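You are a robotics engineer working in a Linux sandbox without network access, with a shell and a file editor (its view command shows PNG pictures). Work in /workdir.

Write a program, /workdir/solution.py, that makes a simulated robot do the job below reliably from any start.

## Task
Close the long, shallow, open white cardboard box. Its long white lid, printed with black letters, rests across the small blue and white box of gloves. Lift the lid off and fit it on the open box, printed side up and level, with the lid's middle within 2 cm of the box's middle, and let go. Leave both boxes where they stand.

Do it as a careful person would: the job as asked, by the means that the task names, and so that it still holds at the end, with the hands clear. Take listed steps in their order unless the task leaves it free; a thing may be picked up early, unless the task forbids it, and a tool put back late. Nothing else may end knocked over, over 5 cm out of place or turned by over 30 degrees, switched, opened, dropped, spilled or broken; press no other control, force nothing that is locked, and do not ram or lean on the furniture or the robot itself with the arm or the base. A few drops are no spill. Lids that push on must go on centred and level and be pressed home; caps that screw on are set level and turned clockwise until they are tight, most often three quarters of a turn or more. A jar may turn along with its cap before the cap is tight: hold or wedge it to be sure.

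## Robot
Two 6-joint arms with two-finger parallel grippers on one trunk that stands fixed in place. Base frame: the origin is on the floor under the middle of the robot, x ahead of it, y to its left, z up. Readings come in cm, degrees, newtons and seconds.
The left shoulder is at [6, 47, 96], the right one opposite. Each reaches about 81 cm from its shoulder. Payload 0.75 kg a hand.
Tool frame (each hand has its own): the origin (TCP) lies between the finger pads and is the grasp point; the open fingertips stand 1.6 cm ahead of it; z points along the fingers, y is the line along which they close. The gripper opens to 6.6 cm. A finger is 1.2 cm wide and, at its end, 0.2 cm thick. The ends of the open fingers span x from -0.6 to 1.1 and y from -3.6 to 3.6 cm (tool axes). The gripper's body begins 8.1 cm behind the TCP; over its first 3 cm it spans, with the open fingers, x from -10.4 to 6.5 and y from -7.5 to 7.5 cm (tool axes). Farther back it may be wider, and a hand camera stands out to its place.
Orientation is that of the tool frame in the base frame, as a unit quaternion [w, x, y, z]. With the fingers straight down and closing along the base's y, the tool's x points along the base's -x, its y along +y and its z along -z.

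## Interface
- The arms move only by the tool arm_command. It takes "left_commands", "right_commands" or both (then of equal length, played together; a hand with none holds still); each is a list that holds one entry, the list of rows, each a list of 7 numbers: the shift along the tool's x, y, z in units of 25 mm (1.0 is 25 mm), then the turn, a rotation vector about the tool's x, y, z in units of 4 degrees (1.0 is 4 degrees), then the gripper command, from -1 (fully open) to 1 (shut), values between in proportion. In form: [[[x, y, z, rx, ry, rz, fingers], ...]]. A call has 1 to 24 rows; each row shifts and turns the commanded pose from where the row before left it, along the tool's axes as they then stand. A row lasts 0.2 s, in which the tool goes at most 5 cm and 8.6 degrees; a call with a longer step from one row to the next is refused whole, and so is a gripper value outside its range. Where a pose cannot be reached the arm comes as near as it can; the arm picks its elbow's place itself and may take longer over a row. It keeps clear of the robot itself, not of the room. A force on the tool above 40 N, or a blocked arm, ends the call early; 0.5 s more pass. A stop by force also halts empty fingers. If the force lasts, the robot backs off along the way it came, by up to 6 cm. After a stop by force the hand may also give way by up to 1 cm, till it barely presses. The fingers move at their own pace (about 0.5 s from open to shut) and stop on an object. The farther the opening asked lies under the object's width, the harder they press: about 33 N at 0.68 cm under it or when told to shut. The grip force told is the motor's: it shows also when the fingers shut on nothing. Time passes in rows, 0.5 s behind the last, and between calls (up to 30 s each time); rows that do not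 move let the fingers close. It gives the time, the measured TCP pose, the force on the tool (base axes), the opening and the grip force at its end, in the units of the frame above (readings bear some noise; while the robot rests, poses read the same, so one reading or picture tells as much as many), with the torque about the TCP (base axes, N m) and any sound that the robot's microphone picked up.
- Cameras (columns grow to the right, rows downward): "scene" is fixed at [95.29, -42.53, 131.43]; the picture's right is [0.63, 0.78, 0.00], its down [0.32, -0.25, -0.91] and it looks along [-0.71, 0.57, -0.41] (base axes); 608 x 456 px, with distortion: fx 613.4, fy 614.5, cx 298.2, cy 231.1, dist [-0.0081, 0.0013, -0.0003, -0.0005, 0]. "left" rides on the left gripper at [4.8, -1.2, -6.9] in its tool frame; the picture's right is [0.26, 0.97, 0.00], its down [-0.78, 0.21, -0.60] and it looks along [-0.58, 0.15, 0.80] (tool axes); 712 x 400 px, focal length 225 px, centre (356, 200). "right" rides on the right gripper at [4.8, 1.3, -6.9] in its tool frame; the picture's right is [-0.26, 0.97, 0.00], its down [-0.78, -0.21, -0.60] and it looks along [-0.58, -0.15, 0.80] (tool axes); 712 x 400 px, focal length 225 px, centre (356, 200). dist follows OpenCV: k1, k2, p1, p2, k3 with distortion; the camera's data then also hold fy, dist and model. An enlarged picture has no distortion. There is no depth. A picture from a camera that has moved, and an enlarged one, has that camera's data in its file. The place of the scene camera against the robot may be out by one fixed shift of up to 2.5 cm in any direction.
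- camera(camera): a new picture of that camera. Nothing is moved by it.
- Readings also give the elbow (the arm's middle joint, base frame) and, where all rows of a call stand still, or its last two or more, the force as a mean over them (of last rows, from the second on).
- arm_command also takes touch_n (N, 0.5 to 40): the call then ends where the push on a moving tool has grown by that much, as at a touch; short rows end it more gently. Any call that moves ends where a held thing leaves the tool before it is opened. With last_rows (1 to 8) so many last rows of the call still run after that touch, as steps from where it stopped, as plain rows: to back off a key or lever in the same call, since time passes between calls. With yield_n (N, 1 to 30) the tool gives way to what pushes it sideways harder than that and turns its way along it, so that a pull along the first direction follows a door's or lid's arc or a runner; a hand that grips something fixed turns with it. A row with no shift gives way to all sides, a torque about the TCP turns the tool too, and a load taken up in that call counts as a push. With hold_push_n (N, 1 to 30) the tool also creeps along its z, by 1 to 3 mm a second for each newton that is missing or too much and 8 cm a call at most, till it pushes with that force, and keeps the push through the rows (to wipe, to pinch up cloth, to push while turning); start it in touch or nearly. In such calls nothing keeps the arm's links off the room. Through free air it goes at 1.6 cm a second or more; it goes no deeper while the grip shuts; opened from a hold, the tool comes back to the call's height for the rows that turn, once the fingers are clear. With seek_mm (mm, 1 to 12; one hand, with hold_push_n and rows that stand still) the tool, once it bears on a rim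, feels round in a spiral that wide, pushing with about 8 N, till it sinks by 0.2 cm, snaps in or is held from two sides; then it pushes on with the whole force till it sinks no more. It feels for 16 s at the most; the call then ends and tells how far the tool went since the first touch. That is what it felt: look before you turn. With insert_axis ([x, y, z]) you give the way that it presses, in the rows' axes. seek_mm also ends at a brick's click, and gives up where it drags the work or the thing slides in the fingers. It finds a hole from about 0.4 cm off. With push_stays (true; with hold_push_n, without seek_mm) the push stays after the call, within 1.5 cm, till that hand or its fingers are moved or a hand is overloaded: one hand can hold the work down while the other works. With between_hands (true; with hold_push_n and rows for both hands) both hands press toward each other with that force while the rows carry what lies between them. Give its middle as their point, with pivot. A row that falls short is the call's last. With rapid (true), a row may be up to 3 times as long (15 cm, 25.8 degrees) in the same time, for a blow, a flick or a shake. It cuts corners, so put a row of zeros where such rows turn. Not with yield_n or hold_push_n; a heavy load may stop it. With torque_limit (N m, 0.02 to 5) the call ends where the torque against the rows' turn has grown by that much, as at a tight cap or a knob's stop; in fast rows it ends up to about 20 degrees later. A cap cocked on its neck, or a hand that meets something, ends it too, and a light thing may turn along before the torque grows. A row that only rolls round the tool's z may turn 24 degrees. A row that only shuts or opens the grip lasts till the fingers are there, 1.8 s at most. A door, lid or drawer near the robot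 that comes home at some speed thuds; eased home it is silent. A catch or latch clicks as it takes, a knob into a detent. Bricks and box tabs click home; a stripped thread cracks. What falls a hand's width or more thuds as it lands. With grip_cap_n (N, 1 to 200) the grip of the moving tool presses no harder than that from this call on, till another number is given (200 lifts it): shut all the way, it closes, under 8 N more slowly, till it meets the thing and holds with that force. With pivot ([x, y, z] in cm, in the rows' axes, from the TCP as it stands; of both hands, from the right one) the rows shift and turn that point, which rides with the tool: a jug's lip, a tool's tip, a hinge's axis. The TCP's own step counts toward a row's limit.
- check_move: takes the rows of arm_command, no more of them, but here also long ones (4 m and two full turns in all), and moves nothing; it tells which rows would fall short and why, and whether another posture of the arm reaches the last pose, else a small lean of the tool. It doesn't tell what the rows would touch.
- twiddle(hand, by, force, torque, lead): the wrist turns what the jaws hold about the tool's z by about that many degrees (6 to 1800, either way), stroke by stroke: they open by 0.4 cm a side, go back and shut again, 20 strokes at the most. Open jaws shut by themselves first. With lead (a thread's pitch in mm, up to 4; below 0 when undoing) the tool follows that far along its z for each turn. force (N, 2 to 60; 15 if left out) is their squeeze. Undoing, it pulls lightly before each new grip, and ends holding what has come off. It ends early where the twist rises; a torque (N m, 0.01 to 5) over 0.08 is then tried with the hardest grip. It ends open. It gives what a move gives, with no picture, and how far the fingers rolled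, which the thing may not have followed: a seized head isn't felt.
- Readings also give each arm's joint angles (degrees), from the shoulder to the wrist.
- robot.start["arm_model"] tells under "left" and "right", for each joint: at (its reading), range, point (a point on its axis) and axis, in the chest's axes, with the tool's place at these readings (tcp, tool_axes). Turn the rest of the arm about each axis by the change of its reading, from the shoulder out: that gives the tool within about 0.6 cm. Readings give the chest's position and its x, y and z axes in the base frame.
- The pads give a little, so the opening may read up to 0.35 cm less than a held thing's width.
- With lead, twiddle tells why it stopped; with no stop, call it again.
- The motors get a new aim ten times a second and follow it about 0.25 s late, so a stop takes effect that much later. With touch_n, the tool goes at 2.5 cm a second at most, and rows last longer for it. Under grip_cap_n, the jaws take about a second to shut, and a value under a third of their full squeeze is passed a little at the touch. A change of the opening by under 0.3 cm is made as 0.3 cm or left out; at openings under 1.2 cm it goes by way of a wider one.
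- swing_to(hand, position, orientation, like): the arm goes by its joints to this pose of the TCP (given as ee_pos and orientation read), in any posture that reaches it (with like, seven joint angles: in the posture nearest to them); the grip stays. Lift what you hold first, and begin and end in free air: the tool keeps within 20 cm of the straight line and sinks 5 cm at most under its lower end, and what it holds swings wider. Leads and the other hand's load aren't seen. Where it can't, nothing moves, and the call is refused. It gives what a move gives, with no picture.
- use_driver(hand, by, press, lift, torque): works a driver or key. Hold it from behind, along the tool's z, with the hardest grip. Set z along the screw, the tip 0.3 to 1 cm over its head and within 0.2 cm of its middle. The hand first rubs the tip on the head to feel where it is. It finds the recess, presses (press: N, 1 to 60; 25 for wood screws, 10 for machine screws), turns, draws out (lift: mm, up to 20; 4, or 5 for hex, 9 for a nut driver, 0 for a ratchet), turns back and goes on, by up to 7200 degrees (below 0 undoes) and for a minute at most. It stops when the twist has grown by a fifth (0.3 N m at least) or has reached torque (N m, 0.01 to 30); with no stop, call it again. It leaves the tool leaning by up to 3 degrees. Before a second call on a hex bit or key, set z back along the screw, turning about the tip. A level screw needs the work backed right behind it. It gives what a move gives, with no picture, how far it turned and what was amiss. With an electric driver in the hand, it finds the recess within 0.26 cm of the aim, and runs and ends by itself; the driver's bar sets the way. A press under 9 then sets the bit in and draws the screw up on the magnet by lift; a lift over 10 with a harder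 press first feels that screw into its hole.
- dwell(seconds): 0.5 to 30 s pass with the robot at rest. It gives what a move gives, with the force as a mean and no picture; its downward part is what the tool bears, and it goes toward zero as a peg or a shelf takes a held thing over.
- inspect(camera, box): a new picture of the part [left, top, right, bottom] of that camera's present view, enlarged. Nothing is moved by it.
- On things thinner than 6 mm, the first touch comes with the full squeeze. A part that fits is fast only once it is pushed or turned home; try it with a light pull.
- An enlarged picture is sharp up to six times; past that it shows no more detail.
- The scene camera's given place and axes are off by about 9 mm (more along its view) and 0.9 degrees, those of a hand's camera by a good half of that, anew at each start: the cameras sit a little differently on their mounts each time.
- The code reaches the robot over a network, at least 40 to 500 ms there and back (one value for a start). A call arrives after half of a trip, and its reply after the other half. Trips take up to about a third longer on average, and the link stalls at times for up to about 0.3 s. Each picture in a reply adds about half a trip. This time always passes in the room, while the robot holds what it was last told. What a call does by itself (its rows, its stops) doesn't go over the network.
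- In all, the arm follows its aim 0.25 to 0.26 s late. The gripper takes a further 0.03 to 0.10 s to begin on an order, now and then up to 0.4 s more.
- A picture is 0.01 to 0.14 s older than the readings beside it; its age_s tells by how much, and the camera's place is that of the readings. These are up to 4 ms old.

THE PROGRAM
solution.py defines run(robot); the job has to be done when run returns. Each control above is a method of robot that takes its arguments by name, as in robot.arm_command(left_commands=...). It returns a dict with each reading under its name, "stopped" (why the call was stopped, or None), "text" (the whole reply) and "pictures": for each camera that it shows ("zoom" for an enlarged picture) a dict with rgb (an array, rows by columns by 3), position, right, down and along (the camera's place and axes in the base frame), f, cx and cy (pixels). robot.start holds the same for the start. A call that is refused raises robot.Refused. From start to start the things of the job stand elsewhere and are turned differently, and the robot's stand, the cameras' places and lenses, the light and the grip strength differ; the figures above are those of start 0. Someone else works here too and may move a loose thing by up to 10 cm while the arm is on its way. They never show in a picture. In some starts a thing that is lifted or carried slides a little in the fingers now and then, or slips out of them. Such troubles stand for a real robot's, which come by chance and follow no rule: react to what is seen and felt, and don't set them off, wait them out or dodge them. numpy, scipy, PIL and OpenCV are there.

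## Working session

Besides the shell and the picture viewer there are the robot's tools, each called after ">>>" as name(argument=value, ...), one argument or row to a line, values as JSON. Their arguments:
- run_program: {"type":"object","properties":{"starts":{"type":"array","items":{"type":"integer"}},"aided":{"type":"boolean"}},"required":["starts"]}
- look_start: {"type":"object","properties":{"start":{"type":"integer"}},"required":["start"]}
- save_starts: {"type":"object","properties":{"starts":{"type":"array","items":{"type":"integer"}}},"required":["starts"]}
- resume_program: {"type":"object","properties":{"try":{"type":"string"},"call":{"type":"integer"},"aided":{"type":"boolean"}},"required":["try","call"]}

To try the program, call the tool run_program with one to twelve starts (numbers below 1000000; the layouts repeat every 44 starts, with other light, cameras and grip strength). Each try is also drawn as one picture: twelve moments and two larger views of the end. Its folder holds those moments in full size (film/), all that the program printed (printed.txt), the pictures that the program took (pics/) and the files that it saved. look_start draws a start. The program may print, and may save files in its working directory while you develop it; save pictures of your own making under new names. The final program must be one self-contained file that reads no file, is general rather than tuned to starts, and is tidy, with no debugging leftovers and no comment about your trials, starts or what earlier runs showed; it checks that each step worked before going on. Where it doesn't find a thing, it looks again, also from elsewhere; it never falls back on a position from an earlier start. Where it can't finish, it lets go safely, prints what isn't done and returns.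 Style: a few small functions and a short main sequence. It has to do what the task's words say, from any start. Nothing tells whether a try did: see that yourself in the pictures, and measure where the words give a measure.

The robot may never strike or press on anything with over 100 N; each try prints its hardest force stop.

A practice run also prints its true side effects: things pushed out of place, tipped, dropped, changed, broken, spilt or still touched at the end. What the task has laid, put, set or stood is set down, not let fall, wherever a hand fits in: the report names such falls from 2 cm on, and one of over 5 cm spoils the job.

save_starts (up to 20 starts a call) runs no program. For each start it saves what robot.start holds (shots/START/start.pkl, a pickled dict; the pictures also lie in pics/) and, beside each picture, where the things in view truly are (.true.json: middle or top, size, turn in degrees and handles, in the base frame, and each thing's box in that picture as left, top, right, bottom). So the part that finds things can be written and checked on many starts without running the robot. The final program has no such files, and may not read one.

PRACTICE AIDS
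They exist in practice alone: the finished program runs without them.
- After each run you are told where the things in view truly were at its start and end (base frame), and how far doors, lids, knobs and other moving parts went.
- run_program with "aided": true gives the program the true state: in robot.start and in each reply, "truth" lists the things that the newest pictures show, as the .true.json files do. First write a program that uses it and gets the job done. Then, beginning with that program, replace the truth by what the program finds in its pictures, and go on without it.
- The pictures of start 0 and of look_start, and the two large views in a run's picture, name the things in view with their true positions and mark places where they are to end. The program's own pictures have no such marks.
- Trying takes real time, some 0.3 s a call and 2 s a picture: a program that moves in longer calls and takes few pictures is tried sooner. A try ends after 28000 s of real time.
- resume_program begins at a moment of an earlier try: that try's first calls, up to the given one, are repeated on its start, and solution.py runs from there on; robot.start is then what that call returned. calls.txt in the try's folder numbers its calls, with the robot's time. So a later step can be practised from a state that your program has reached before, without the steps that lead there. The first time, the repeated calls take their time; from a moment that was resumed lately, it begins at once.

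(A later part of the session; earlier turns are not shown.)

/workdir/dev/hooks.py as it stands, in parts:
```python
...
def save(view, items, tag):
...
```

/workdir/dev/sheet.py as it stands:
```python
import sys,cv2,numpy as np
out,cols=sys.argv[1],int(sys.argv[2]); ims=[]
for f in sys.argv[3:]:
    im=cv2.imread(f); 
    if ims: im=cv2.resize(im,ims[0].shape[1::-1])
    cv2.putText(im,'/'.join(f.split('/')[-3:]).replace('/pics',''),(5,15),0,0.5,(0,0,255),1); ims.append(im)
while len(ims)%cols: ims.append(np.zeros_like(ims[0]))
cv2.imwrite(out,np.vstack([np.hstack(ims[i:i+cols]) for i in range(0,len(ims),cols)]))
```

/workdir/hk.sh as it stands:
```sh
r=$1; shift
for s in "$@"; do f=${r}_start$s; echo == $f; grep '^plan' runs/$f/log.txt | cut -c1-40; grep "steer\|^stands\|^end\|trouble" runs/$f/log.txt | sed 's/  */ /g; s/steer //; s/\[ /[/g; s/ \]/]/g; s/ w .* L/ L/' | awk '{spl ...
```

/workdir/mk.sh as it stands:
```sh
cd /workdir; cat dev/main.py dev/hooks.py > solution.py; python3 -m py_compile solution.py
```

>>> run_program(
  starts=[882,886,890,894,898,902,906,910,914,918,922],
)

```text
start 882: the program ran to its end; ended at 238 s after 122 calls; force stops 0; side effects: none; picture: runs/077_start882/film.png
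truly, at the start (base frame, cm): chart paper box lid middle [54.0, -9.0, 98.2], turned 0.0 degrees; chart paper box middle [65.2, 16.2, 91.6], turned -5.0 degrees; box of nitrile gloves middle [54.0, -9.0, 93.3], turned -90.0 degrees; centrifuge speed knob middle [58.1, -36.0, 93.2], turned to 0.0 degrees (shut 0.0, open 270.0)
truly, at the end (base frame, cm): chart paper box lid middle [65.7, 16.8, 91.9], turned -3.0 degrees; chart paper box middle [65.6, 16.9, 91.6], turned -3.0 degrees; box of nitrile gloves middle [54.0, -9.0, 93.3], turned -90.0 degrees; centrifuge lid middle [72.9, -33.0, 107.6], turned to -0.0 degrees (shut 0.0, open 100.0); centrifuge speed knob middle [58.1, -36.0, 93.2], turned to 0.0 degrees (shut 0.0, open 270.0); centrifuge middle [73.2, -33.0, 98.0], turned -90.0 degrees
truly, parts that move: centrifuge speed knob turns from 0 (shut) to 270 (open) degrees: 0 at the start, 0 to 0 on the way, 0 at the end; centrifuge lid turns from 0 (shut) to 100 (open) degrees: -0 at the start, -0 to -0 on the way, -0 at the end; centrifuge power button slides from 0 (shut) to 2 (open) mm: -0 at the start, -0 to -0 on the way, -0 at the end

start 886: the program ran to its end; ended at 165 s after 99 calls; force stops 0; side effects: none; picture: runs/077_start886/film.png
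truly, at the start (base frame, cm): chart paper box lid middle [49.0, -13.7, 98.2], turned 0.0 degrees; chart paper box middle [44.0, 12.2, 91.6], turned -159.0 degrees; box of nitrile gloves middle [49.0, -13.7, 93.3], turned -90.0 degrees; steel bath lid middle [51.5, 46.0, 120.7], turned -90.0 degrees
truly, at the end (base frame, cm): chart paper box lid middle [44.1, 12.4, 91.9], turned 22.0 degrees; chart paper box middle [44.0, 12.4, 91.6], turned -158.0 degrees; steel bath lid middle [51.5, 46.0, 120.7], turned -90.0 degrees; warming bath return hose middle [62.3, 33.0, 128.3]; box of nitrile gloves middle [49.0, -13.7, 93.3], turned -90.0 degrees

start 890: the program ran to its end; ended at 173 s after 117 calls; force stops 0; side effects: none; picture: runs/077_start890/film.png
truly, at the start (base frame, cm): chart paper box lid middle [49.0, -16.3, 98.2], turned 0.0 degrees; chart paper box middle [50.3, 14.6, 91.6], turned -26.0 degrees; box of nitrile gloves middle [49.0, -16.3, 93.3], turned -90.0 degrees; centrifuge lid middle [67.9, -48.0, 107.6], turned to -0.0 degrees (shut 0.0, open 100.0); centrifuge middle [68.2, -48.0, 98.0], turned -90.0 degrees
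truly, at the end (base frame, cm): chart paper box lid middle [50.4, 15.0, 91.9], turned -23.0 degrees; chart paper box middle [50.3, 15.0, 91.6], turned -23.0 degrees; box of nitrile gloves middle [49.0, -16.3, 93.3], turned -90.0 degrees; steel bath lid middle [51.5, 56.0, 120.7], turned -90.0 degrees; warming bath return hose middle [62.3, 43.0, 128.3]
truly, parts that move: centrifuge lid turns from 0 (shut) to 100 (open) degrees: -0 at the start, -0 to -0 on the way, -0 at the end

start 894: the program ran to its end; ended at 178 s after 110 calls; force stops 0; side effects: none; picture: runs/077_start894/film.png
truly, at the start (base frame, cm): chart paper box lid middle [39.1, -8.0, 98.2], turned 0.0 degrees; chart paper box middle [41.3, 24.8, 91.6], turned -10.0 degrees; centrifuge speed knob middle [53.0, -46.0, 93.2], turned to 0.0 degrees (shut 0.0, open 270.0); steel bath lid middle [51.5, 61.0, 120.7], turned -90.0 degrees; centrifuge lid middle [67.9, -43.0, 107.6], turned to -0.0 degrees (shut 0.0, open 100.0); centrifuge middle [68.2, -43.0, 98.0], turned -90.0 degrees; box of nitrile gloves middle [39.1, -8.0, 93.3], turned -90.0 degrees
truly, at the end (base frame, cm): chart paper box lid middle [41.7, 25.1, 91.9], turned -9.0 degrees; chart paper box middle [41.6, 25.2, 91.6], turned -9.0 degrees; box of nitrile gloves middle [39.1, -8.0, 93.3], turned -90.0 degrees
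truly, parts that move: centrifuge speed knob turns from 0 (shut) to 270 (open) degrees: 0 at the start, 0 to 0 on the way, 0 at the end; centrifuge lid turns from 0 (shut) to 100 (open) degrees: -0 at the start, -0 to -0 on the way, -0 at the end

start 898: the program ran to its end; ended at 392 s after 257 calls; force stops 0; side effects: gloves was pushed out of place; shelf cover was pushed out of place; shelf cover lid is still touched; picture: runs/077_start898/film.png
truly, at the start (base frame, cm): chart paper box lid middle [49.0, -20.8, 98.2], turned 0.0 degrees; chart paper box middle [46.0, 15.5, 91.6], turned 80.0 degrees; box of nitrile gloves middle [49.0, -20.8, 93.3], turned -90.0 degrees; centrifuge speed knob middle [53.1, -51.0, 93.2], turned to 0.0 degrees (shut 0.0, open 270.0)
truly, at the end (base frame, cm): chart paper box lid middle [19.9, -35.2, 89.9], turned -30.0 degrees; chart paper box middle [57.6, -10.1, 91.6], turned -10.0 degrees; box of nitrile gloves middle [46.9, -27.0, 93.3], turned -71.0 degrees; warming bath return hose middle [62.3, 43.0, 128.3]; steel bath lid middle [51.5, 56.0, 120.7], turned -90.0 degrees
truly, parts that move: centrifuge speed knob turns from 0 (shut) to 270 (open) degrees: 0 at the start, 0 to 0 on the way, 0 at the end; centrifuge lid turns from 0 (shut) to 100 (open) degrees: -0 at the start, -0 to -0 on the way, -0 at the end; centrifuge power button slides from 0 (shut) to 2 (open) mm: -0 at the start, -0 to -0 on the way, -0 at the end
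Trouble: the lid has slid in the fingers
Trouble: the box is nowhere to be seen
Trouble: the box is nowhere to be seen
Trouble: the box is nowhere to be seen
Trouble: the box is nowhere to be seen
Trouble: the box is nowhere to be seen
Not done: the lid is not seated on the box.

start 902: the program ran to its end; ended at 180 s after 126 calls; force stops 0; side effects: none; picture: runs/077_start902/film.png
truly, at the start (base frame, cm): chart paper box lid middle [56.9, -13.0, 98.2], turned 0.0 degrees; chart paper box middle [47.2, 14.0, 91.6], turned -26.0 degrees; box of nitrile gloves middle [56.9, -13.0, 93.3], turned -90.0 degrees; centrifuge lid middle [67.9, -48.0, 107.6], turned to -0.0 degrees (shut 0.0, open 100.0); centrifuge middle [68.2, -48.0, 98.0], turned -90.0 degrees
truly, at the end (base frame, cm): chart paper box lid middle [48.3, 13.7, 91.9], turned -22.0 degrees; chart paper box middle [48.2, 13.7, 91.6], turned -22.0 degrees; box of nitrile gloves middle [56.9, -13.0, 93.3], turned -90.0 degrees
truly, parts that move: centrifuge lid turns from 0 (shut) to 100 (open) degrees: -0 at the start, -0 to -0 on the way, -0 at the end

start 906: the program ran to its end; ended at 167 s after 112 calls; force stops 0; side effects: none; picture: runs/077_start906/film.png
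truly, at the start (base frame, cm): chart paper box lid middle [39.2, -8.0, 98.2], turned 0.0 degrees; chart paper box middle [43.3, 19.5, 91.6], turned 165.0 degrees; steel bath lid middle [51.5, 61.0, 120.7], turned -90.0 degrees; box of nitrile gloves middle [39.2, -8.0, 93.3], turned -90.0 degrees; centrifuge lid middle [67.9, -43.0, 107.6], turned to -0.0 degrees (shut 0.0, open 100.0); centrifuge middle [68.2, -43.0, 98.0], turned -90.0 degrees
truly, at the end (base frame, cm): chart paper box lid middle [43.6, 19.7, 91.9], turned -13.0 degrees; chart paper box middle [43.5, 19.7, 91.6], turned 167.0 degrees; box of nitrile gloves middle [39.2, -8.0, 93.3], turned -90.0 degrees
truly, parts that move: centrifuge lid turns from 0 (shut) to 100 (open) degrees: -0 at the start, -0 to -0 on the way, -0 at the end; centrifuge speed knob turns from 0 (shut) to 270 (open) degrees: 0 at the start, 0 to 0 on the way, 0 at the end; centrifuge power button slides from 0 (shut) to 2 (open) mm: -0 at the start, -0 to -0 on the way, -0 at the end

start 910: the program ran to its end; ended at 180 s after 116 calls; force stops 0; side effects: none; picture: runs/077_start910/film.png
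truly, at the start (base frame, cm): chart paper box lid middle [34.3, -13.0, 98.2], turned 0.0 degrees; chart paper box middle [39.5, 24.3, 91.6], turned 5.0 degrees; box of nitrile gloves middle [34.3, -13.0, 93.3], turned -90.0 degrees; steel bath lid middle [46.5, 56.0, 120.7], turned -90.0 degrees
truly, at the end (base frame, cm): chart paper box lid middle [39.8, 24.5, 91.9], turned 7.0 degrees; chart paper box middle [39.7, 24.5, 91.6], turned 7.0 degrees; box of nitrile gloves middle [34.3, -13.0, 93.3], turned -90.0 degrees
truly, parts that move: centrifuge lid turns from 0 (shut) to 100 (open) degrees: -0 at the start, -0 to -0 on the way, -0 at the end; centrifuge speed knob turns from 0 (shut) to 270 (open) degrees: 0 at the start, 0 to 0 on the way, 0 at the end; centrifuge power button slides from 0 (shut) to 2 (open) mm: -0 at the start, -0 to -0 on the way, -0 at the end

start 914: the program ran to its end; ended at 226 s after 146 calls; force stops 0; side effects: none; picture: runs/077_start914/film.png
truly, at the start (base frame, cm): chart paper box lid middle [49.0, -4.9, 98.2], turned 0.0 degrees; chart paper box middle [48.8, 24.0, 91.6], turned 16.0 degrees; centrifuge power button middle [53.7, -56.4, 92.6], slid to -0.0 (shut 0.0, open 0.2); centrifuge speed knob middle [53.0, -51.0, 93.2], turned to 0.0 degrees (shut 0.0, open 270.0); box of nitrile gloves middle [49.0, -4.9, 93.3], turned -90.0 degrees; centrifuge lid middle [67.9, -48.0, 107.6], turned to -0.0 degrees (shut 0.0, open 100.0); centrifuge middle [68.2, -48.0, 98.0], turned -90.0 degrees
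truly, at the end (base frame, cm): chart paper box lid middle [47.6, 23.2, 91.9], turned 16.0 degrees; chart paper box middle [47.5, 23.2, 91.6], turned 16.0 degrees; box of nitrile gloves middle [49.0, -4.9, 93.3], turned -90.0 degrees
truly, parts that move: centrifuge power button slides from 0 (shut) to 2 (open) mm: -0 at the start, -0 to -0 on the way, -0 at the end; centrifuge speed knob turns from 0 (shut) to 270 (open) degrees: 0 at the start, 0 to 0 on the way, 0 at the end; centrifuge lid turns from 0 (shut) to 100 (open) degrees: -0 at the start, -0 to -0 on the way, -0 at the end

start 918: the program ran to its end; ended at 172 s after 117 calls; force stops 0; side effects: none; picture: runs/077_start918/film.png
truly, at the start (base frame, cm): chart paper box lid middle [49.0, -9.0, 98.2], turned 0.0 degrees; chart paper box middle [41.4, 20.9, 91.6], turned 172.0 degrees; centrifuge power button middle [53.7, -56.4, 92.6], slid to -0.0 (shut 0.0, open 0.2); centrifuge speed knob middle [53.1, -51.0, 93.2], turned to 0.0 degrees (shut 0.0, open 270.0); centrifuge lid middle [67.9, -48.0, 107.6], turned to -0.0 degrees (shut 0.0, open 100.0); centrifuge middle [68.2, -48.0, 98.0], turned -90.0 degrees; box of nitrile gloves middle [49.0, -9.0, 93.3], turned -90.0 degrees
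truly, at the end (base frame, cm): chart paper box lid middle [41.0, 21.1, 91.9], turned -5.0 degrees; chart paper box middle [40.9, 21.1, 91.6], turned 175.0 degrees; box of nitrile gloves middle [49.0, -9.0, 93.3], turned -90.0 degrees
truly, parts that move: centrifuge power button slides from 0 (shut) to 2 (open) mm: -0 at the start, -0 to -0 on the way, -0 at the end; centrifuge speed knob turns from 0 (shut) to 270 (open) degrees: 0 at the start, 0 to 0 on the way, 0 at the end; centrifuge lid turns from 0 (shut) to 100 (open) degrees: -0 at the start, -0 to -0 on the way, -0 at the end

start 922: the program ran to its end; ended at 139 s after 100 calls; force stops 0; side effects: none; picture: runs/077_start922/film.png
truly, at the start (base frame, cm): chart paper box lid middle [49.0, -21.0, 98.2], turned 0.0 degrees; chart paper box middle [49.0, 9.0, 91.6], turned -165.0 degrees; box of nitrile gloves middle [49.0, -21.0, 93.3], turned -90.0 degrees; centrifuge lid middle [67.9, -53.0, 107.6], turned to -0.0 degrees (shut 0.0, open 100.0)
truly, at the end (base frame, cm): chart paper box lid middle [49.2, 9.2, 91.9], turned 17.0 degrees; chart paper box middle [49.1, 9.2, 91.6], turned -163.0 degrees; warming bath return hose middle [62.3, 38.0, 128.3]; steel bath lid middle [51.5, 51.0, 120.7], turned -90.0 degrees; box of nitrile gloves middle [49.0, -21.0, 93.3], turned -90.0 degrees
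truly, parts that move: centrifuge lid turns from 0 (shut) to 100 (open) degrees: -0 at the start, -0 to -0 on the way, -0 at the end
```

View /workdir/runs/077_start898/film.png

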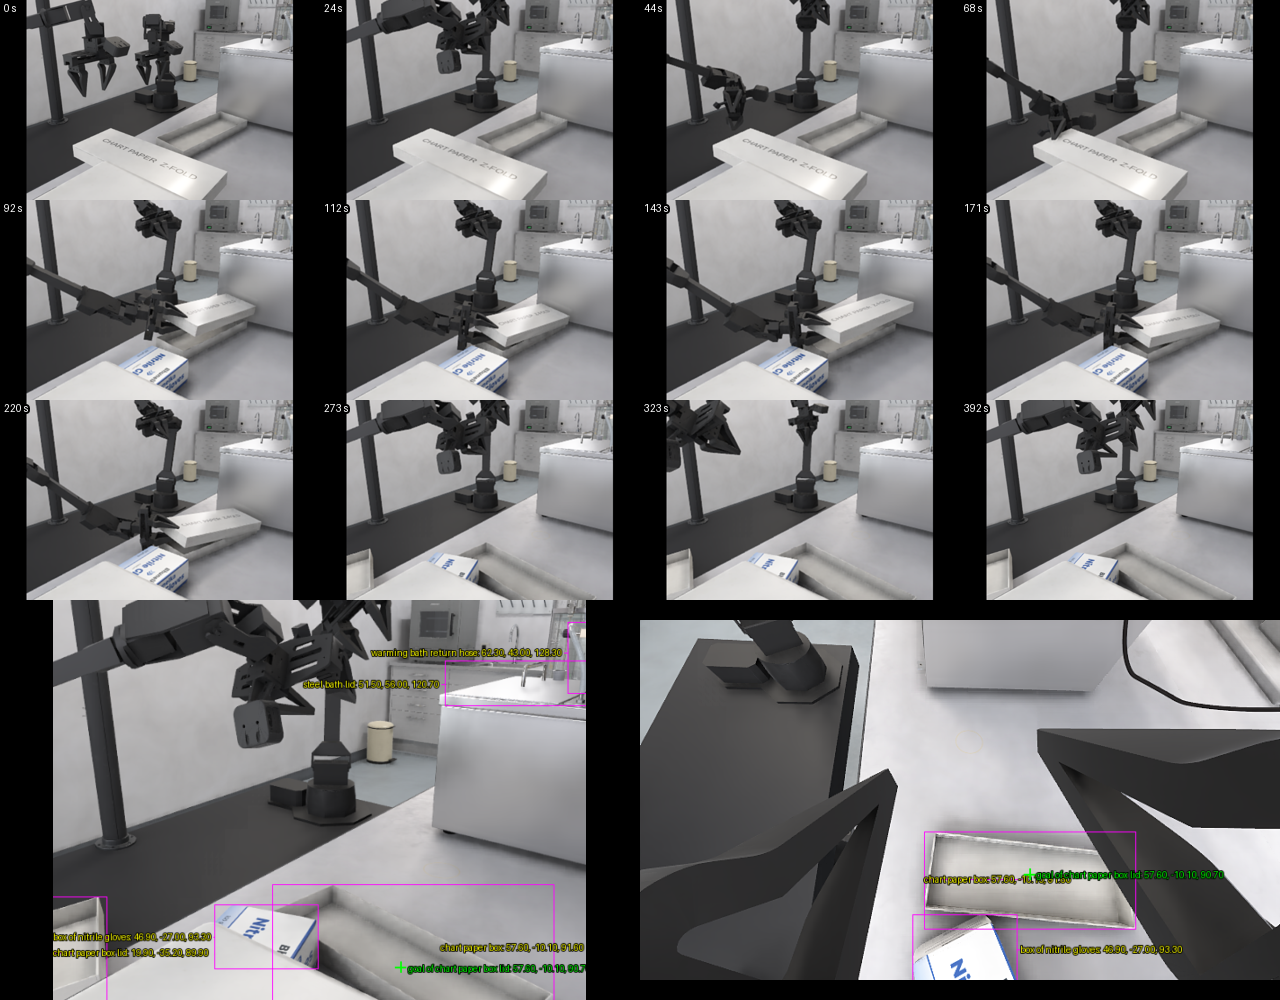

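```bash
cd /workdir; sed -n 30,125p runs/077_start898/calls.txt | awk '{printf "%s:%s:%s ", $1,$2,substr($4,1,3)}'; echo; ls runs/077_start898/film; ls runs/077_start898/pics | grep png | head -60 | tr '\n' ' '; for s in 18 62 106 150 194 238; do for d in runs/*_start$s; do [ -f $d/log.txt ] && echo $d $(grep '^plan' $d/log.txt | cut -c1-32); done; done
```

```text
30:45.2:ins 31:48.0:arm 32:49.3:arm 33:49.5:ins 34:52.0:arm 35:53.4:arm 36:53.6:ins 37:55.8:arm 38:57.1:arm 39:58.4:arm 40:58.7:ins 41:61.0:arm 42:62.4:arm 43:63.8:arm 44:64.0:ins 45:66.0:arm 46:67.6:arm 47:70.3:swi 48:70.6:ins 49:71.8:ins 50:74.3:arm 51:75.6:arm 52:75.8:ins 53:77.0:ins 54:79.8:arm 55:81.3:arm 56:86.7:arm 57:86.9:ins 58:89.6:arm 59:89.9:ins 60:92.2:arm 61:92.5:ins 62:94.8:arm 63:95.1:ins 64:97.0:arm 65:97.3:ins 66:99.4:arm 67:99.7:ins 68:100.0:ins 69:102.0:arm 70:102.3:ins 71:104.2:arm 72:104.5:ins 73:106.7:arm 74:106.9:ins 75:108.9:arm 76:109.1:ins 77:111.7:arm 78:111.9:ins 79:114.5:arm 80:114.8:ins 81:117.3:arm 82:117.5:ins 83:119.7:arm 84:120.1:ins 85:122.7:arm 86:122.9:ins 87:125.5:arm 88:125.7:ins 89:128.4:arm 90:128.7:ins 91:131.0:arm 92:135.9:arm 93:136.2:ins 94:137.2:ins 95:143.0:arm 96:143.3:ins 97:145.2:arm 98:145.4:ins 99:147.9:arm 100:148.2:ins 101:150.5:arm 102:150.7:ins 103:153.0:arm 104:153.3:ins 105:155.2:arm 106:155.5:ins 107:157.5:arm 108:157.7:ins 109:159.7:arm 110:160.0:ins 111:162.0:arm 112:162.2:ins 113:164.8:arm 114:165.1:ins 115:167.7:arm 116:167.9:ins 117:170.6:arm 118:170.8:ins 119:172.8:arm 120:173.1:ins 121:175.6:arm 122:175.8:ins 123:178.2:arm 124:178.4:ins 125:181.1:arm 
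00_0s.png
01_24s.png
02_44s.png
03_68s.png
04_92s.png
05_112s.png
06_143s.png
07_171s.png
08_220s.png
09_273s.png
10_323s.png
11_392s.png
000_left.png 000_right.png 000_scene.png 010_zoom.png 011_zoom.png 013_zoom.png 014_zoom.png 017_zoom.png 018_zoom.png 021_zoom.png 022_zoom.png 023_zoom.png 024_zoom.png 027_zoom.png 028_zoom.png 032_zoom.png 033_zoom.png 037_zoom.png 041_zoom.png 044_zoom.png 049_zoom.png 054_zoom.png 059_zoom.png 060_zoom.png 064_zoom.png 065_zoom.png 071_zoom.png 073_zoom.png 076_zoom.png 078_zoom.png 080_zoom.png 083_zoom.png 084_zoom.png 086_zoom.png 089_zoom.png 091_zoom.png 093_zoom.png 096_zoom.png 098_zoom.png 100_zoom.png 103_zoom.png 105_zoom.png 107_zoom.png 110_zoom.png 114_zoom.png 115_zoom.png 117_zoom.png 120_zoom.png 122_zoom.png 124_zoom.png 127_zoom.png 129_zoom.png 131_zoom.png 133_zoom.png 136_zoom.png 138_zoom.png 140_zoom.png 143_zoom.png 145_zoom.png 147_zoom.png runs/028_start18 plan right ((0, -45, -1), 0) [ 4
runs/045_start62 plan right ((0, -45, -1), 0) [ 4
runs/048_start150 plan right ((0, -45, -1), 0) [ 4
runs/049_start194 plan right ((0, -45, -1), 0) [ 4
runs/053_start238 plan right ((0, -15, -1), 20) [ plan right ((-3, -30, 1), 20) [ plan right ((3, -15, -1), 20) [ plan right ((0, -15, 1), 20) [ 3 plan right ((-3, -15, -1), 20) [ plan right ((3, -15, 1), 20) [ 3
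runs/054_start238 plan right ((0, -45, -1), 0) [ 4
```

```bash
cd /workdir; sh mk.sh; python3 dev/sheet.py /tmp/s.png 3 runs/077_start898/pics/{084,089,091,093,096,098}_zoom.png; python3 -c "
from PIL import Image
im=Image.open('/tmp/s.png'); print(im.size); im.thumbnail((1500,900)); im.save('/tmp/s.png')"
```

```text
(2136, 800)
```

>>> run_program(
  starts=[898,942,986],
  aided=true,
)

```text
start 898: the program ran to its end; ended at 562 s after 344 calls; force stops 0; side effects: none; picture: runs/078_start898/film.png
truly, at the start (base frame, cm): chart paper box lid middle [49.0, -20.8, 98.2], turned 0.0 degrees; chart paper box middle [46.0, 15.5, 91.6], turned 80.0 degrees; box of nitrile gloves middle [49.0, -20.8, 93.3], turned -90.0 degrees; centrifuge speed knob middle [53.1, -51.0, 93.2], turned to 0.0 degrees (shut 0.0, open 270.0)
truly, at the end (base frame, cm): chart paper box lid middle [44.9, 15.2, 93.4], turned 80.0 degrees; chart paper box middle [45.0, 14.9, 91.6], turned 80.0 degrees; box of nitrile gloves middle [49.0, -20.8, 93.3], turned -90.0 degrees; warming bath return hose middle [62.3, 43.0, 128.3]
truly, parts that move: centrifuge speed knob turns from 0 (shut) to 270 (open) degrees: 0 at the start, 0 to 0 on the way, 0 at the end; centrifuge lid turns from 0 (shut) to 100 (open) degrees: -0 at the start, -0 to -0 on the way, -0 at the end
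Trouble: the lid's far end would not go over the box
Trouble: the right hand did not get where it was sent
Trouble: the right hand did not get where it was sent
Trouble: the right hand did not get where it was sent
Not done: the lid is not seated on the box.

start 942: the program ran to its end; ended at 159 s after 99 calls; force stops 0; side effects: none; picture: runs/078_start942/film.png
truly, at the start (base frame, cm): chart paper box lid middle [49.0, -20.8, 98.2], turned 0.0 degrees; chart paper box middle [46.0, 15.5, 91.6], turned 80.0 degrees; centrifuge power button middle [53.7, -56.4, 92.6], slid to -0.0 (shut 0.0, open 0.2); centrifuge speed knob middle [53.1, -51.0, 93.2], turned to 0.0 degrees (shut 0.0, open 270.0); box of nitrile gloves middle [49.0, -20.8, 93.3], turned -90.0 degrees
truly, at the end (base frame, cm): chart paper box lid middle [45.6, 15.6, 91.9], turned 81.0 degrees; chart paper box middle [45.5, 15.5, 91.6], turned 81.0 degrees; box of nitrile gloves middle [49.0, -20.8, 93.3], turned -90.0 degrees; warming bath return hose middle [62.3, 43.0, 128.3]; steel bath lid middle [51.5, 56.0, 120.7], turned -90.0 degrees
truly, parts that move: centrifuge power button slides from 0 (shut) to 2 (open) mm: -0 at the start, -0 to -0 on the way, -0 at the end; centrifuge speed knob turns from 0 (shut) to 270 (open) degrees: 0 at the start, 0 to 0 on the way, 0 at the end; centrifuge lid turns from 0 (shut) to 100 (open) degrees: -0 at the start, -0 to -0 on the way, -0 at the end

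start 986: the program ran to its end; ended at 206 s after 140 calls; force stops 0; side effects: none; picture: runs/078_start986/film.png
truly, at the start (base frame, cm): chart paper box lid middle [49.0, -20.8, 98.2], turned 0.0 degrees; chart paper box middle [46.0, 15.5, 91.6], turned 80.0 degrees; centrifuge speed knob middle [53.1, -51.0, 93.2], turned to 0.0 degrees (shut 0.0, open 270.0); box of nitrile gloves middle [49.0, -20.8, 93.3], turned -90.0 degrees; centrifuge lid middle [67.9, -48.0, 107.6], turned to -0.0 degrees (shut 0.0, open 100.0)
truly, at the end (base frame, cm): chart paper box lid middle [46.6, 14.0, 91.9], turned 79.0 degrees; chart paper box middle [46.5, 13.9, 91.6], turned 79.0 degrees; box of nitrile gloves middle [49.0, -20.8, 93.3], turned -90.0 degrees; warming bath return hose middle [62.3, 43.0, 128.3]; steel bath lid middle [51.5, 56.0, 120.7], turned -90.0 degrees
truly, parts that move: centrifuge speed knob turns from 0 (shut) to 270 (open) degrees: 0 at the start, 0 to 0 on the way, 0 at the end; centrifuge lid turns from 0 (shut) to 100 (open) degrees: -0 at the start, -0 to -0 on the way, -0 at the end; centrifuge power button slides from 0 (shut) to 2 (open) mm: -0 at the start, -0 to -0 on the way, -0 at the end
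```

View /tmp/s.png

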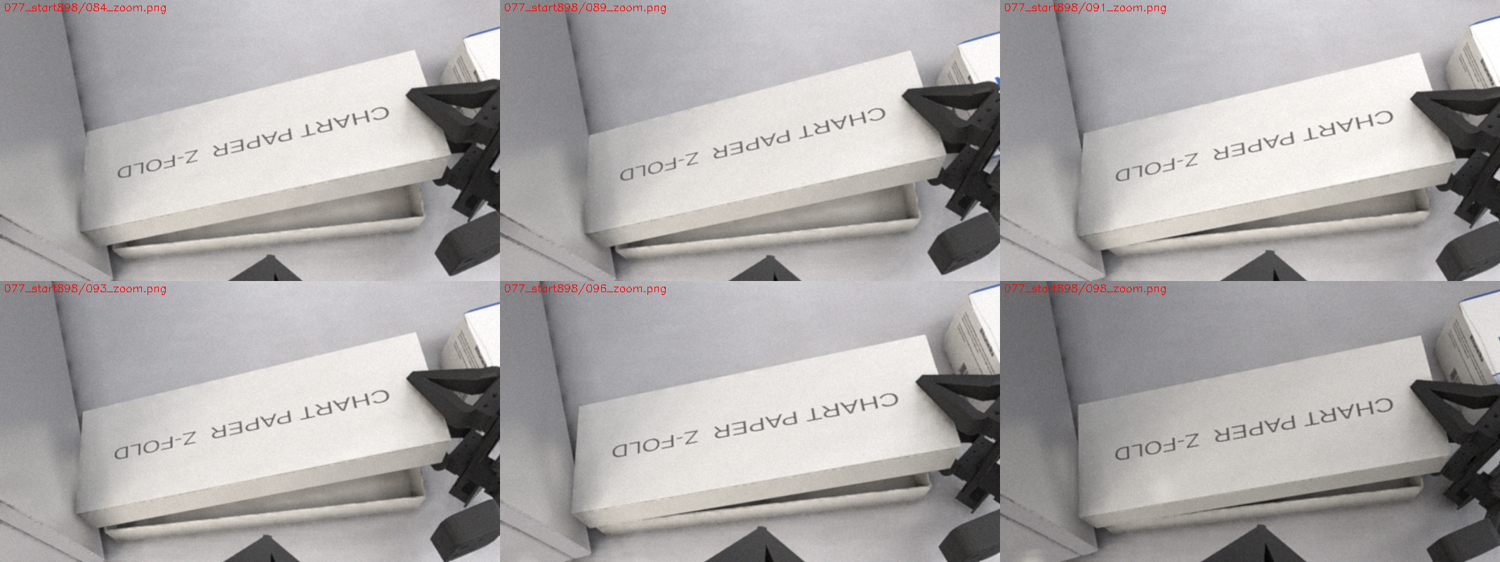

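```bash
cd /workdir; cp final_073.py solution.py; grep '^plan\|steer\|^stands\|^end\|trouble\|^back\|^squarest\|^lifted' runs/078_start898/log.txt | sed 's/  */ /g; s/steer //; s/\[ /[/g; s/ \]/]/g; s/ bite.* L/ L/; s/ t[0-9]* z\[[0-9. ]*\]//' | cut -c1-150 | sed -n '1,20p'; echo ...;  grep '^plan\|steer\|^stands\|^end\|trouble\|^back\|^squarest\|^lifted' runs/078_start898/log.txt | sed 's/  */ /g; s/steer //; s/\[ /[/g; s/ \]/]/g; s/ bite.* L/ L/; s/ t[0-9]* z\[[0-9. ]*\]//' | cut -c1-150 | sed -n '/trouble/,$p' | awk '{split($0,p,"far \\["); split(p[2],q,"[] ]"); if (!/far \[/ || q[3]<0.1) print}'; sh hk.sh 078 942 986 | cut -c1-135
```

```text
plan right ((0, -45, -1), 0) [49.52 -20.54 99.27] ypr -0.7 0.0 -0.0 [46.22 14.83 92.2] ypr 78.7 0.0 0.0
lifted 72.5 [32.47 -20.67 102.09] s1 w 3.08 32.8 L[49.3 -20.8 101.4] y-1 B[46.0 15.5] y80.0
 far [-1.68 -3.69 4.99] near [-1.62 -3.83 7.04] 0.2 3.3 0.9 gap 2.94 w 3.01 L[49.4 13.3 100.8] y80 B[46.0 15.5] y80.0
 far [-0.8 -3.39 7.12] near [-0.78 -3.41 6.] 0.0 -1.8 0.4 gap 0.72 w 3.01 L[49.2 14.0 101.4] y80 B[46.0 15.5] y80.0
 far [0.84 -0.93 4.67] near [0.88 -2.3 5.87] 2.2 1.9 7.0 gap 0.35 w 3.01 L[48.0 16.0 100.0] y82 B[46.0 15.5] y80.0
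stands match=0.66 in_view=0.55
 far [0.93 -0.93 3.64] near [1.12 -2.78 6.81] 3.0 5.1 7.4 gap 0.99 w 3.01 L[48.2 16.3 100.0] y82 B[46.0 15.5] y80.0
 far [0.96 -0.85 3.47] near [1.16 -2.83 6.68] 3.2 5.2 8.4 gap 0.92 w 3.01 L[48.3 16.3 99.8] y83 B[46.0 15.5] y80.0
 far [0.95 -0.89 3.51] near [1.12 -2.72 6.57] 2.9 4.9 7.7 gap 0.91 w 3.01 L[48.2 16.3 99.8] y82 B[46.0 15.5] y80.0
 far [0.7 -0.27 1.09] near [0.96 -2.01 5.03] 2.8 6.3 7.0 gap 0.73 w 3.01 L[47.5 16.3 97.8] y82 B[46.0 15.5] y80.0
 far [0.72 -0.21 0.95] near [0.99 -2.06 4.96] 3.0 6.4 7.3 gap 0.83 w 3.01 L[47.5 16.3 97.7] y82 B[46.0 15.5] y80.0
 far [0.73 -0.21 0.9] near [1.01 -2.22 4.87] 3.3 6.4 7.3 gap 0.87 w 3.01 L[47.6 16.3 97.7] y83 B[46.0 15.5] y80.0
 far [0.56 0.21 0.28] near [0.8 -1.39 4.17] 2.6 6.2 6.7 gap 0.71 w 2.99 L[46.9 16.2 97.0] y82 B[46.0 15.5] y80.0
 far [0.44 -0.59 -0.01] near [0.67 -1.83 3.92] 2.0 6.3 6.6 gap 0.45 w 2.99 L[47.5 16.0 96.7] y81 B[46.0 15.5] y80.0
 far [-0.31 0.24 -0.68] near [-0.15 -0.53 2.64] 1.2 5.3 8.0 gap 0.94 w 2.99 L[46.4 15.3 95.7] y81 B[45.7 15.3] y80.0
 far [-0.19 0.36 0.01] near [-0.06 -0.36 2.94] 1.2 4.7 1.0 gap 2.44 w 3.01 L[46.0 15.5 96.2] y81 B[45.7 15.3] y80.0
 far [0.33 0.11 -0.55] near [0.57 -0.05 3.55] 0.3 6.6 5.7 gap 0.93 w 3.01 L[46.3 16.1 96.3] y80 B[45.6 15.3] y80.0
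 far [0.35 0.27 -0.76] near [0.59 -0.16 3.33] 0.7 6.6 7.8 gap 1.01 w 3.01 L[46.3 16.1 96.1] y80 B[45.6 15.3] y80.0
 far [-0.58 -1.21 -0.63] near [-0.32 0.4 3.34] -2.6 6.4 7.1 gap 1.17 w 3.01 L[46.6 15.1 96.1] y77 B[45.8 14.7] y79.0
 far [-0.2 -2.65 3.58] near [-0.12 -1.23 5.53] -2.3 3.1 6.4 gap 1.34 w 2.99 L[48.1 15.0 99.3] y77 B[45.8 14.7] y79.0
...
trouble text=the lid's far end would not go over the box
plan right ((3, -45, -1), 0) [48.66 -19.96 99.34] ypr 7.9 0.0 -0.0 [47.16 12.91 92.34] ypr 79.8 0.0 0.0
lifted 337.6 [31.49 -19.05 102.] s0 w 3.01 29.1 L[48.5 -20.3 101.2] y8 B[46.5 13.2] y81.0
stands match=0.61 in_view=0.54
 far [-0.44 0.44 -1.49] near [-0.18 -0.38 2.74] 1.3 6.8 8.2 gap 0.69 w 2.97 L[46.6 13.0 95.4] y82 B[46.2 12.8] y81.0
 far [-0.46 0.81 -1.96] near [-0.15 -0.49 2.57] 2.1 7.3 0.1 gap 0.28 w 2.97 L[46.3 13.1 95.1] y83 B[46.1 12.8] y82.0
end [1. 0.3 1.85] ypr 1.1 5.2 0.3 L[46.3 14.0 93.3] y82 B[46.1 12.9] y82.0
squarest hold=(0, -33.75, -1) margin=13.842083516142354
end [0.75 0.81 1.86] ypr 0.8 5.1 0.3 L[45.7 13.9 93.4] y81 B[45.7 13.0] y82.0
squarest hold=(0, -33.75, -1) margin=10.566113079573135
trouble text=the right hand did not get where it was sent
end [0.75 0.81 1.87] ypr 0.8 5.1 0.3 L[45.7 13.9 93.4] y81 B[45.7 13.0] y82.0
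squarest hold=(0, -33.75, -1) margin=13.885425343705858
end [1.03 1.34 1.87] ypr 0.2 5.1 0.3 L[45.3 14.2 93.4] y81 B[45.3 13.7] y81.0
squarest hold=(0, -33.75, -1) margin=11.29307612580844
trouble text=the right hand did not get where it was sent
end [1.03 1.33 1.88] ypr 0.2 5.1 0.3 L[45.3 14.2 93.4] y81 B[45.3 13.7] y81.0
squarest hold=(0, -45, -1) margin=9.822004766796038
end [1.91 1.83 1.89] ypr -0.5 5.0 0.4 L[44.9 15.2 93.4] y80 B[45.0 14.9] y80.0
squarest hold=(0, -22.5, -1) margin=13.338444780407478
trouble text=the right hand did not get where it was sent
end [1.91 1.84 1.9] ypr -0.5 5.1 0.4 L[44.9 15.2 93.4] y80 B[45.0 14.9] y80.0
== 078_start942
plan right ((0, -45, -1), 0) [ 49.46 -20
stands match=0.72 in_view=0.55
 far [0.5 0.21 -0.42] near [0.79 -1.48 3.88] 2.7 6.9 6.4 gap 1.12 L[47.0 16.2 96.6] y82 t10 z[92.0 101.3] B[46.0 15.5] y80.0
 far [-0.23 0.61 -1.05] near [-0.01 -0.37 2.74] 1.6 6.1 7.0 gap 0.30 L[46.1 15.6 95.7] y81 t9 z[91.3 100.1] B[45.7 15.4] y80.0
 far [-0.64 1.19 -2.94] near [-0.22 -0.11 2.4] 2.1 8.6 0.6 gap 0.86 L[45.5 15.5 94.6] y82 t9 z[90.2 99.0] B[45.5 15.1] y82.0
end [0.22 0.62 1.76] ypr 1.8 4.8 0.1 L[45.4 15.7 93.4] y81 t5 z[90.2 96.6] B[45.4 15.1] y81.0
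end [0.02 0.41 0.31] ypr 1.7 -0.1 0.1 L[45.6 15.6 91.9] y81 t0 z[90.2 93.5] B[45.5 15.5] y81.0
== 078_start986
plan right ((0, -45, -1), 0) [ 49.84 -20
stands match=0.62 in_view=0.55
 far [0.33 -0.33 -0.14] near [0.57 -1.66 3.79] 2.1 6.3 7.2 gap 0.57 L[47.3 15.8 96.6] y82 t9 z[92.3 100.9] B[46.0 15.5] y80.0
 far [-0.34 0.37 -0.78] near [-0.18 -0.49 2.53] 1.4 5.3 8.0 gap 0.79 L[46.3 15.2 95.6] y81 t9 z[91.5 99.7] B[45.7 15.2] y81.0
 far [-0.23 0.33 -0.03] near [-0.11 -0.36 2.85] 1.1 4.6 0.9 gap 2.38 L[46.1 15.3 96.2] y81 t4 z[93.1 99.2] B[45.7 15.2] y81.0
 far [0.41 0.22 -0.71] near [0.62 0.09 3.11] 0.2 6.1 6.2 gap 1.02 L[46.2 16.0 95.9] y80 t8 z[91.8 100.1] B[45.7 15.2] y81.0
 far [0.44 0.23 -0.84] near [0.67 0.11 3.25] 0.2 6.5 7.1 gap 1.00 L[46.2 16.0 95.9] y80 t9 z[91.6 100.3] B[45.7 15.2] y81.0
 far [-0.8 -1.77 -0.85] near [-0.52 0.07 3.21] -3.0 6.5 7.3 gap 0.71 L[47.0 14.6 95.9] y77 t9 z[91.6 100.2] B[46.5 13.8] y78.0
stands match=0.6 in_view=0.55
 far [0.56 -0.93 0.02] near [0.86 -2.14 4.48] 2.0 7.2 7.6 gap 1.36 L[48.5 14.2 97.0] y79 t11 z[92.3 101.8] B[46.6 13.8] y78.0
 far [0.61 -0.19 -0.05] near [0.87 -1.66 3.98] 2.4 6.5 7.1 gap 0.56 L[47.9 14.4 96.7] y80 t10 z[92.3 101.2] B[46.6 13.8] y78.0
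 far [-0.33 0.78 -1.28] near [-0.1 -0.43 2.58] 2.0 6.2 7.0 gap 0.13 L[46.6 13.6 95.5] y79 t9 z[91.2 99.8] B[46.2 13.5] y79.0
 far [-0.6 0.8 -2.15] near [-0.3 -0.34 2.39] 1.8 7.3 0.5 gap 0.19 L[46.3 13.5 94.9] y79 t7 z[91.0 98.9] B[46.2 13.2] y79.0
end [0.43 0.35 1.8] ypr 1.3 5.2 0.1 L[46.3 14.0 93.3] y79 t5 z[90.1 96.6] B[46.2 13.0] y79.0
end [0.35 0.02 0.36] ypr 1.7 0.1 0.0 L[46.6 14.0 91.9] y79 t0 z[90.2 93.5] B[46.5 13.9] y79.0
```

```bash
cd /workdir && cmp solution.py final_073.py && echo same && wc -l solution.py && grep -c -E "note\(|DEV" solution.py; ls runs | tail -5
```

```text
same
988 solution.py
0
077_start918
077_start922
078_start898
078_start942
078_start986
```

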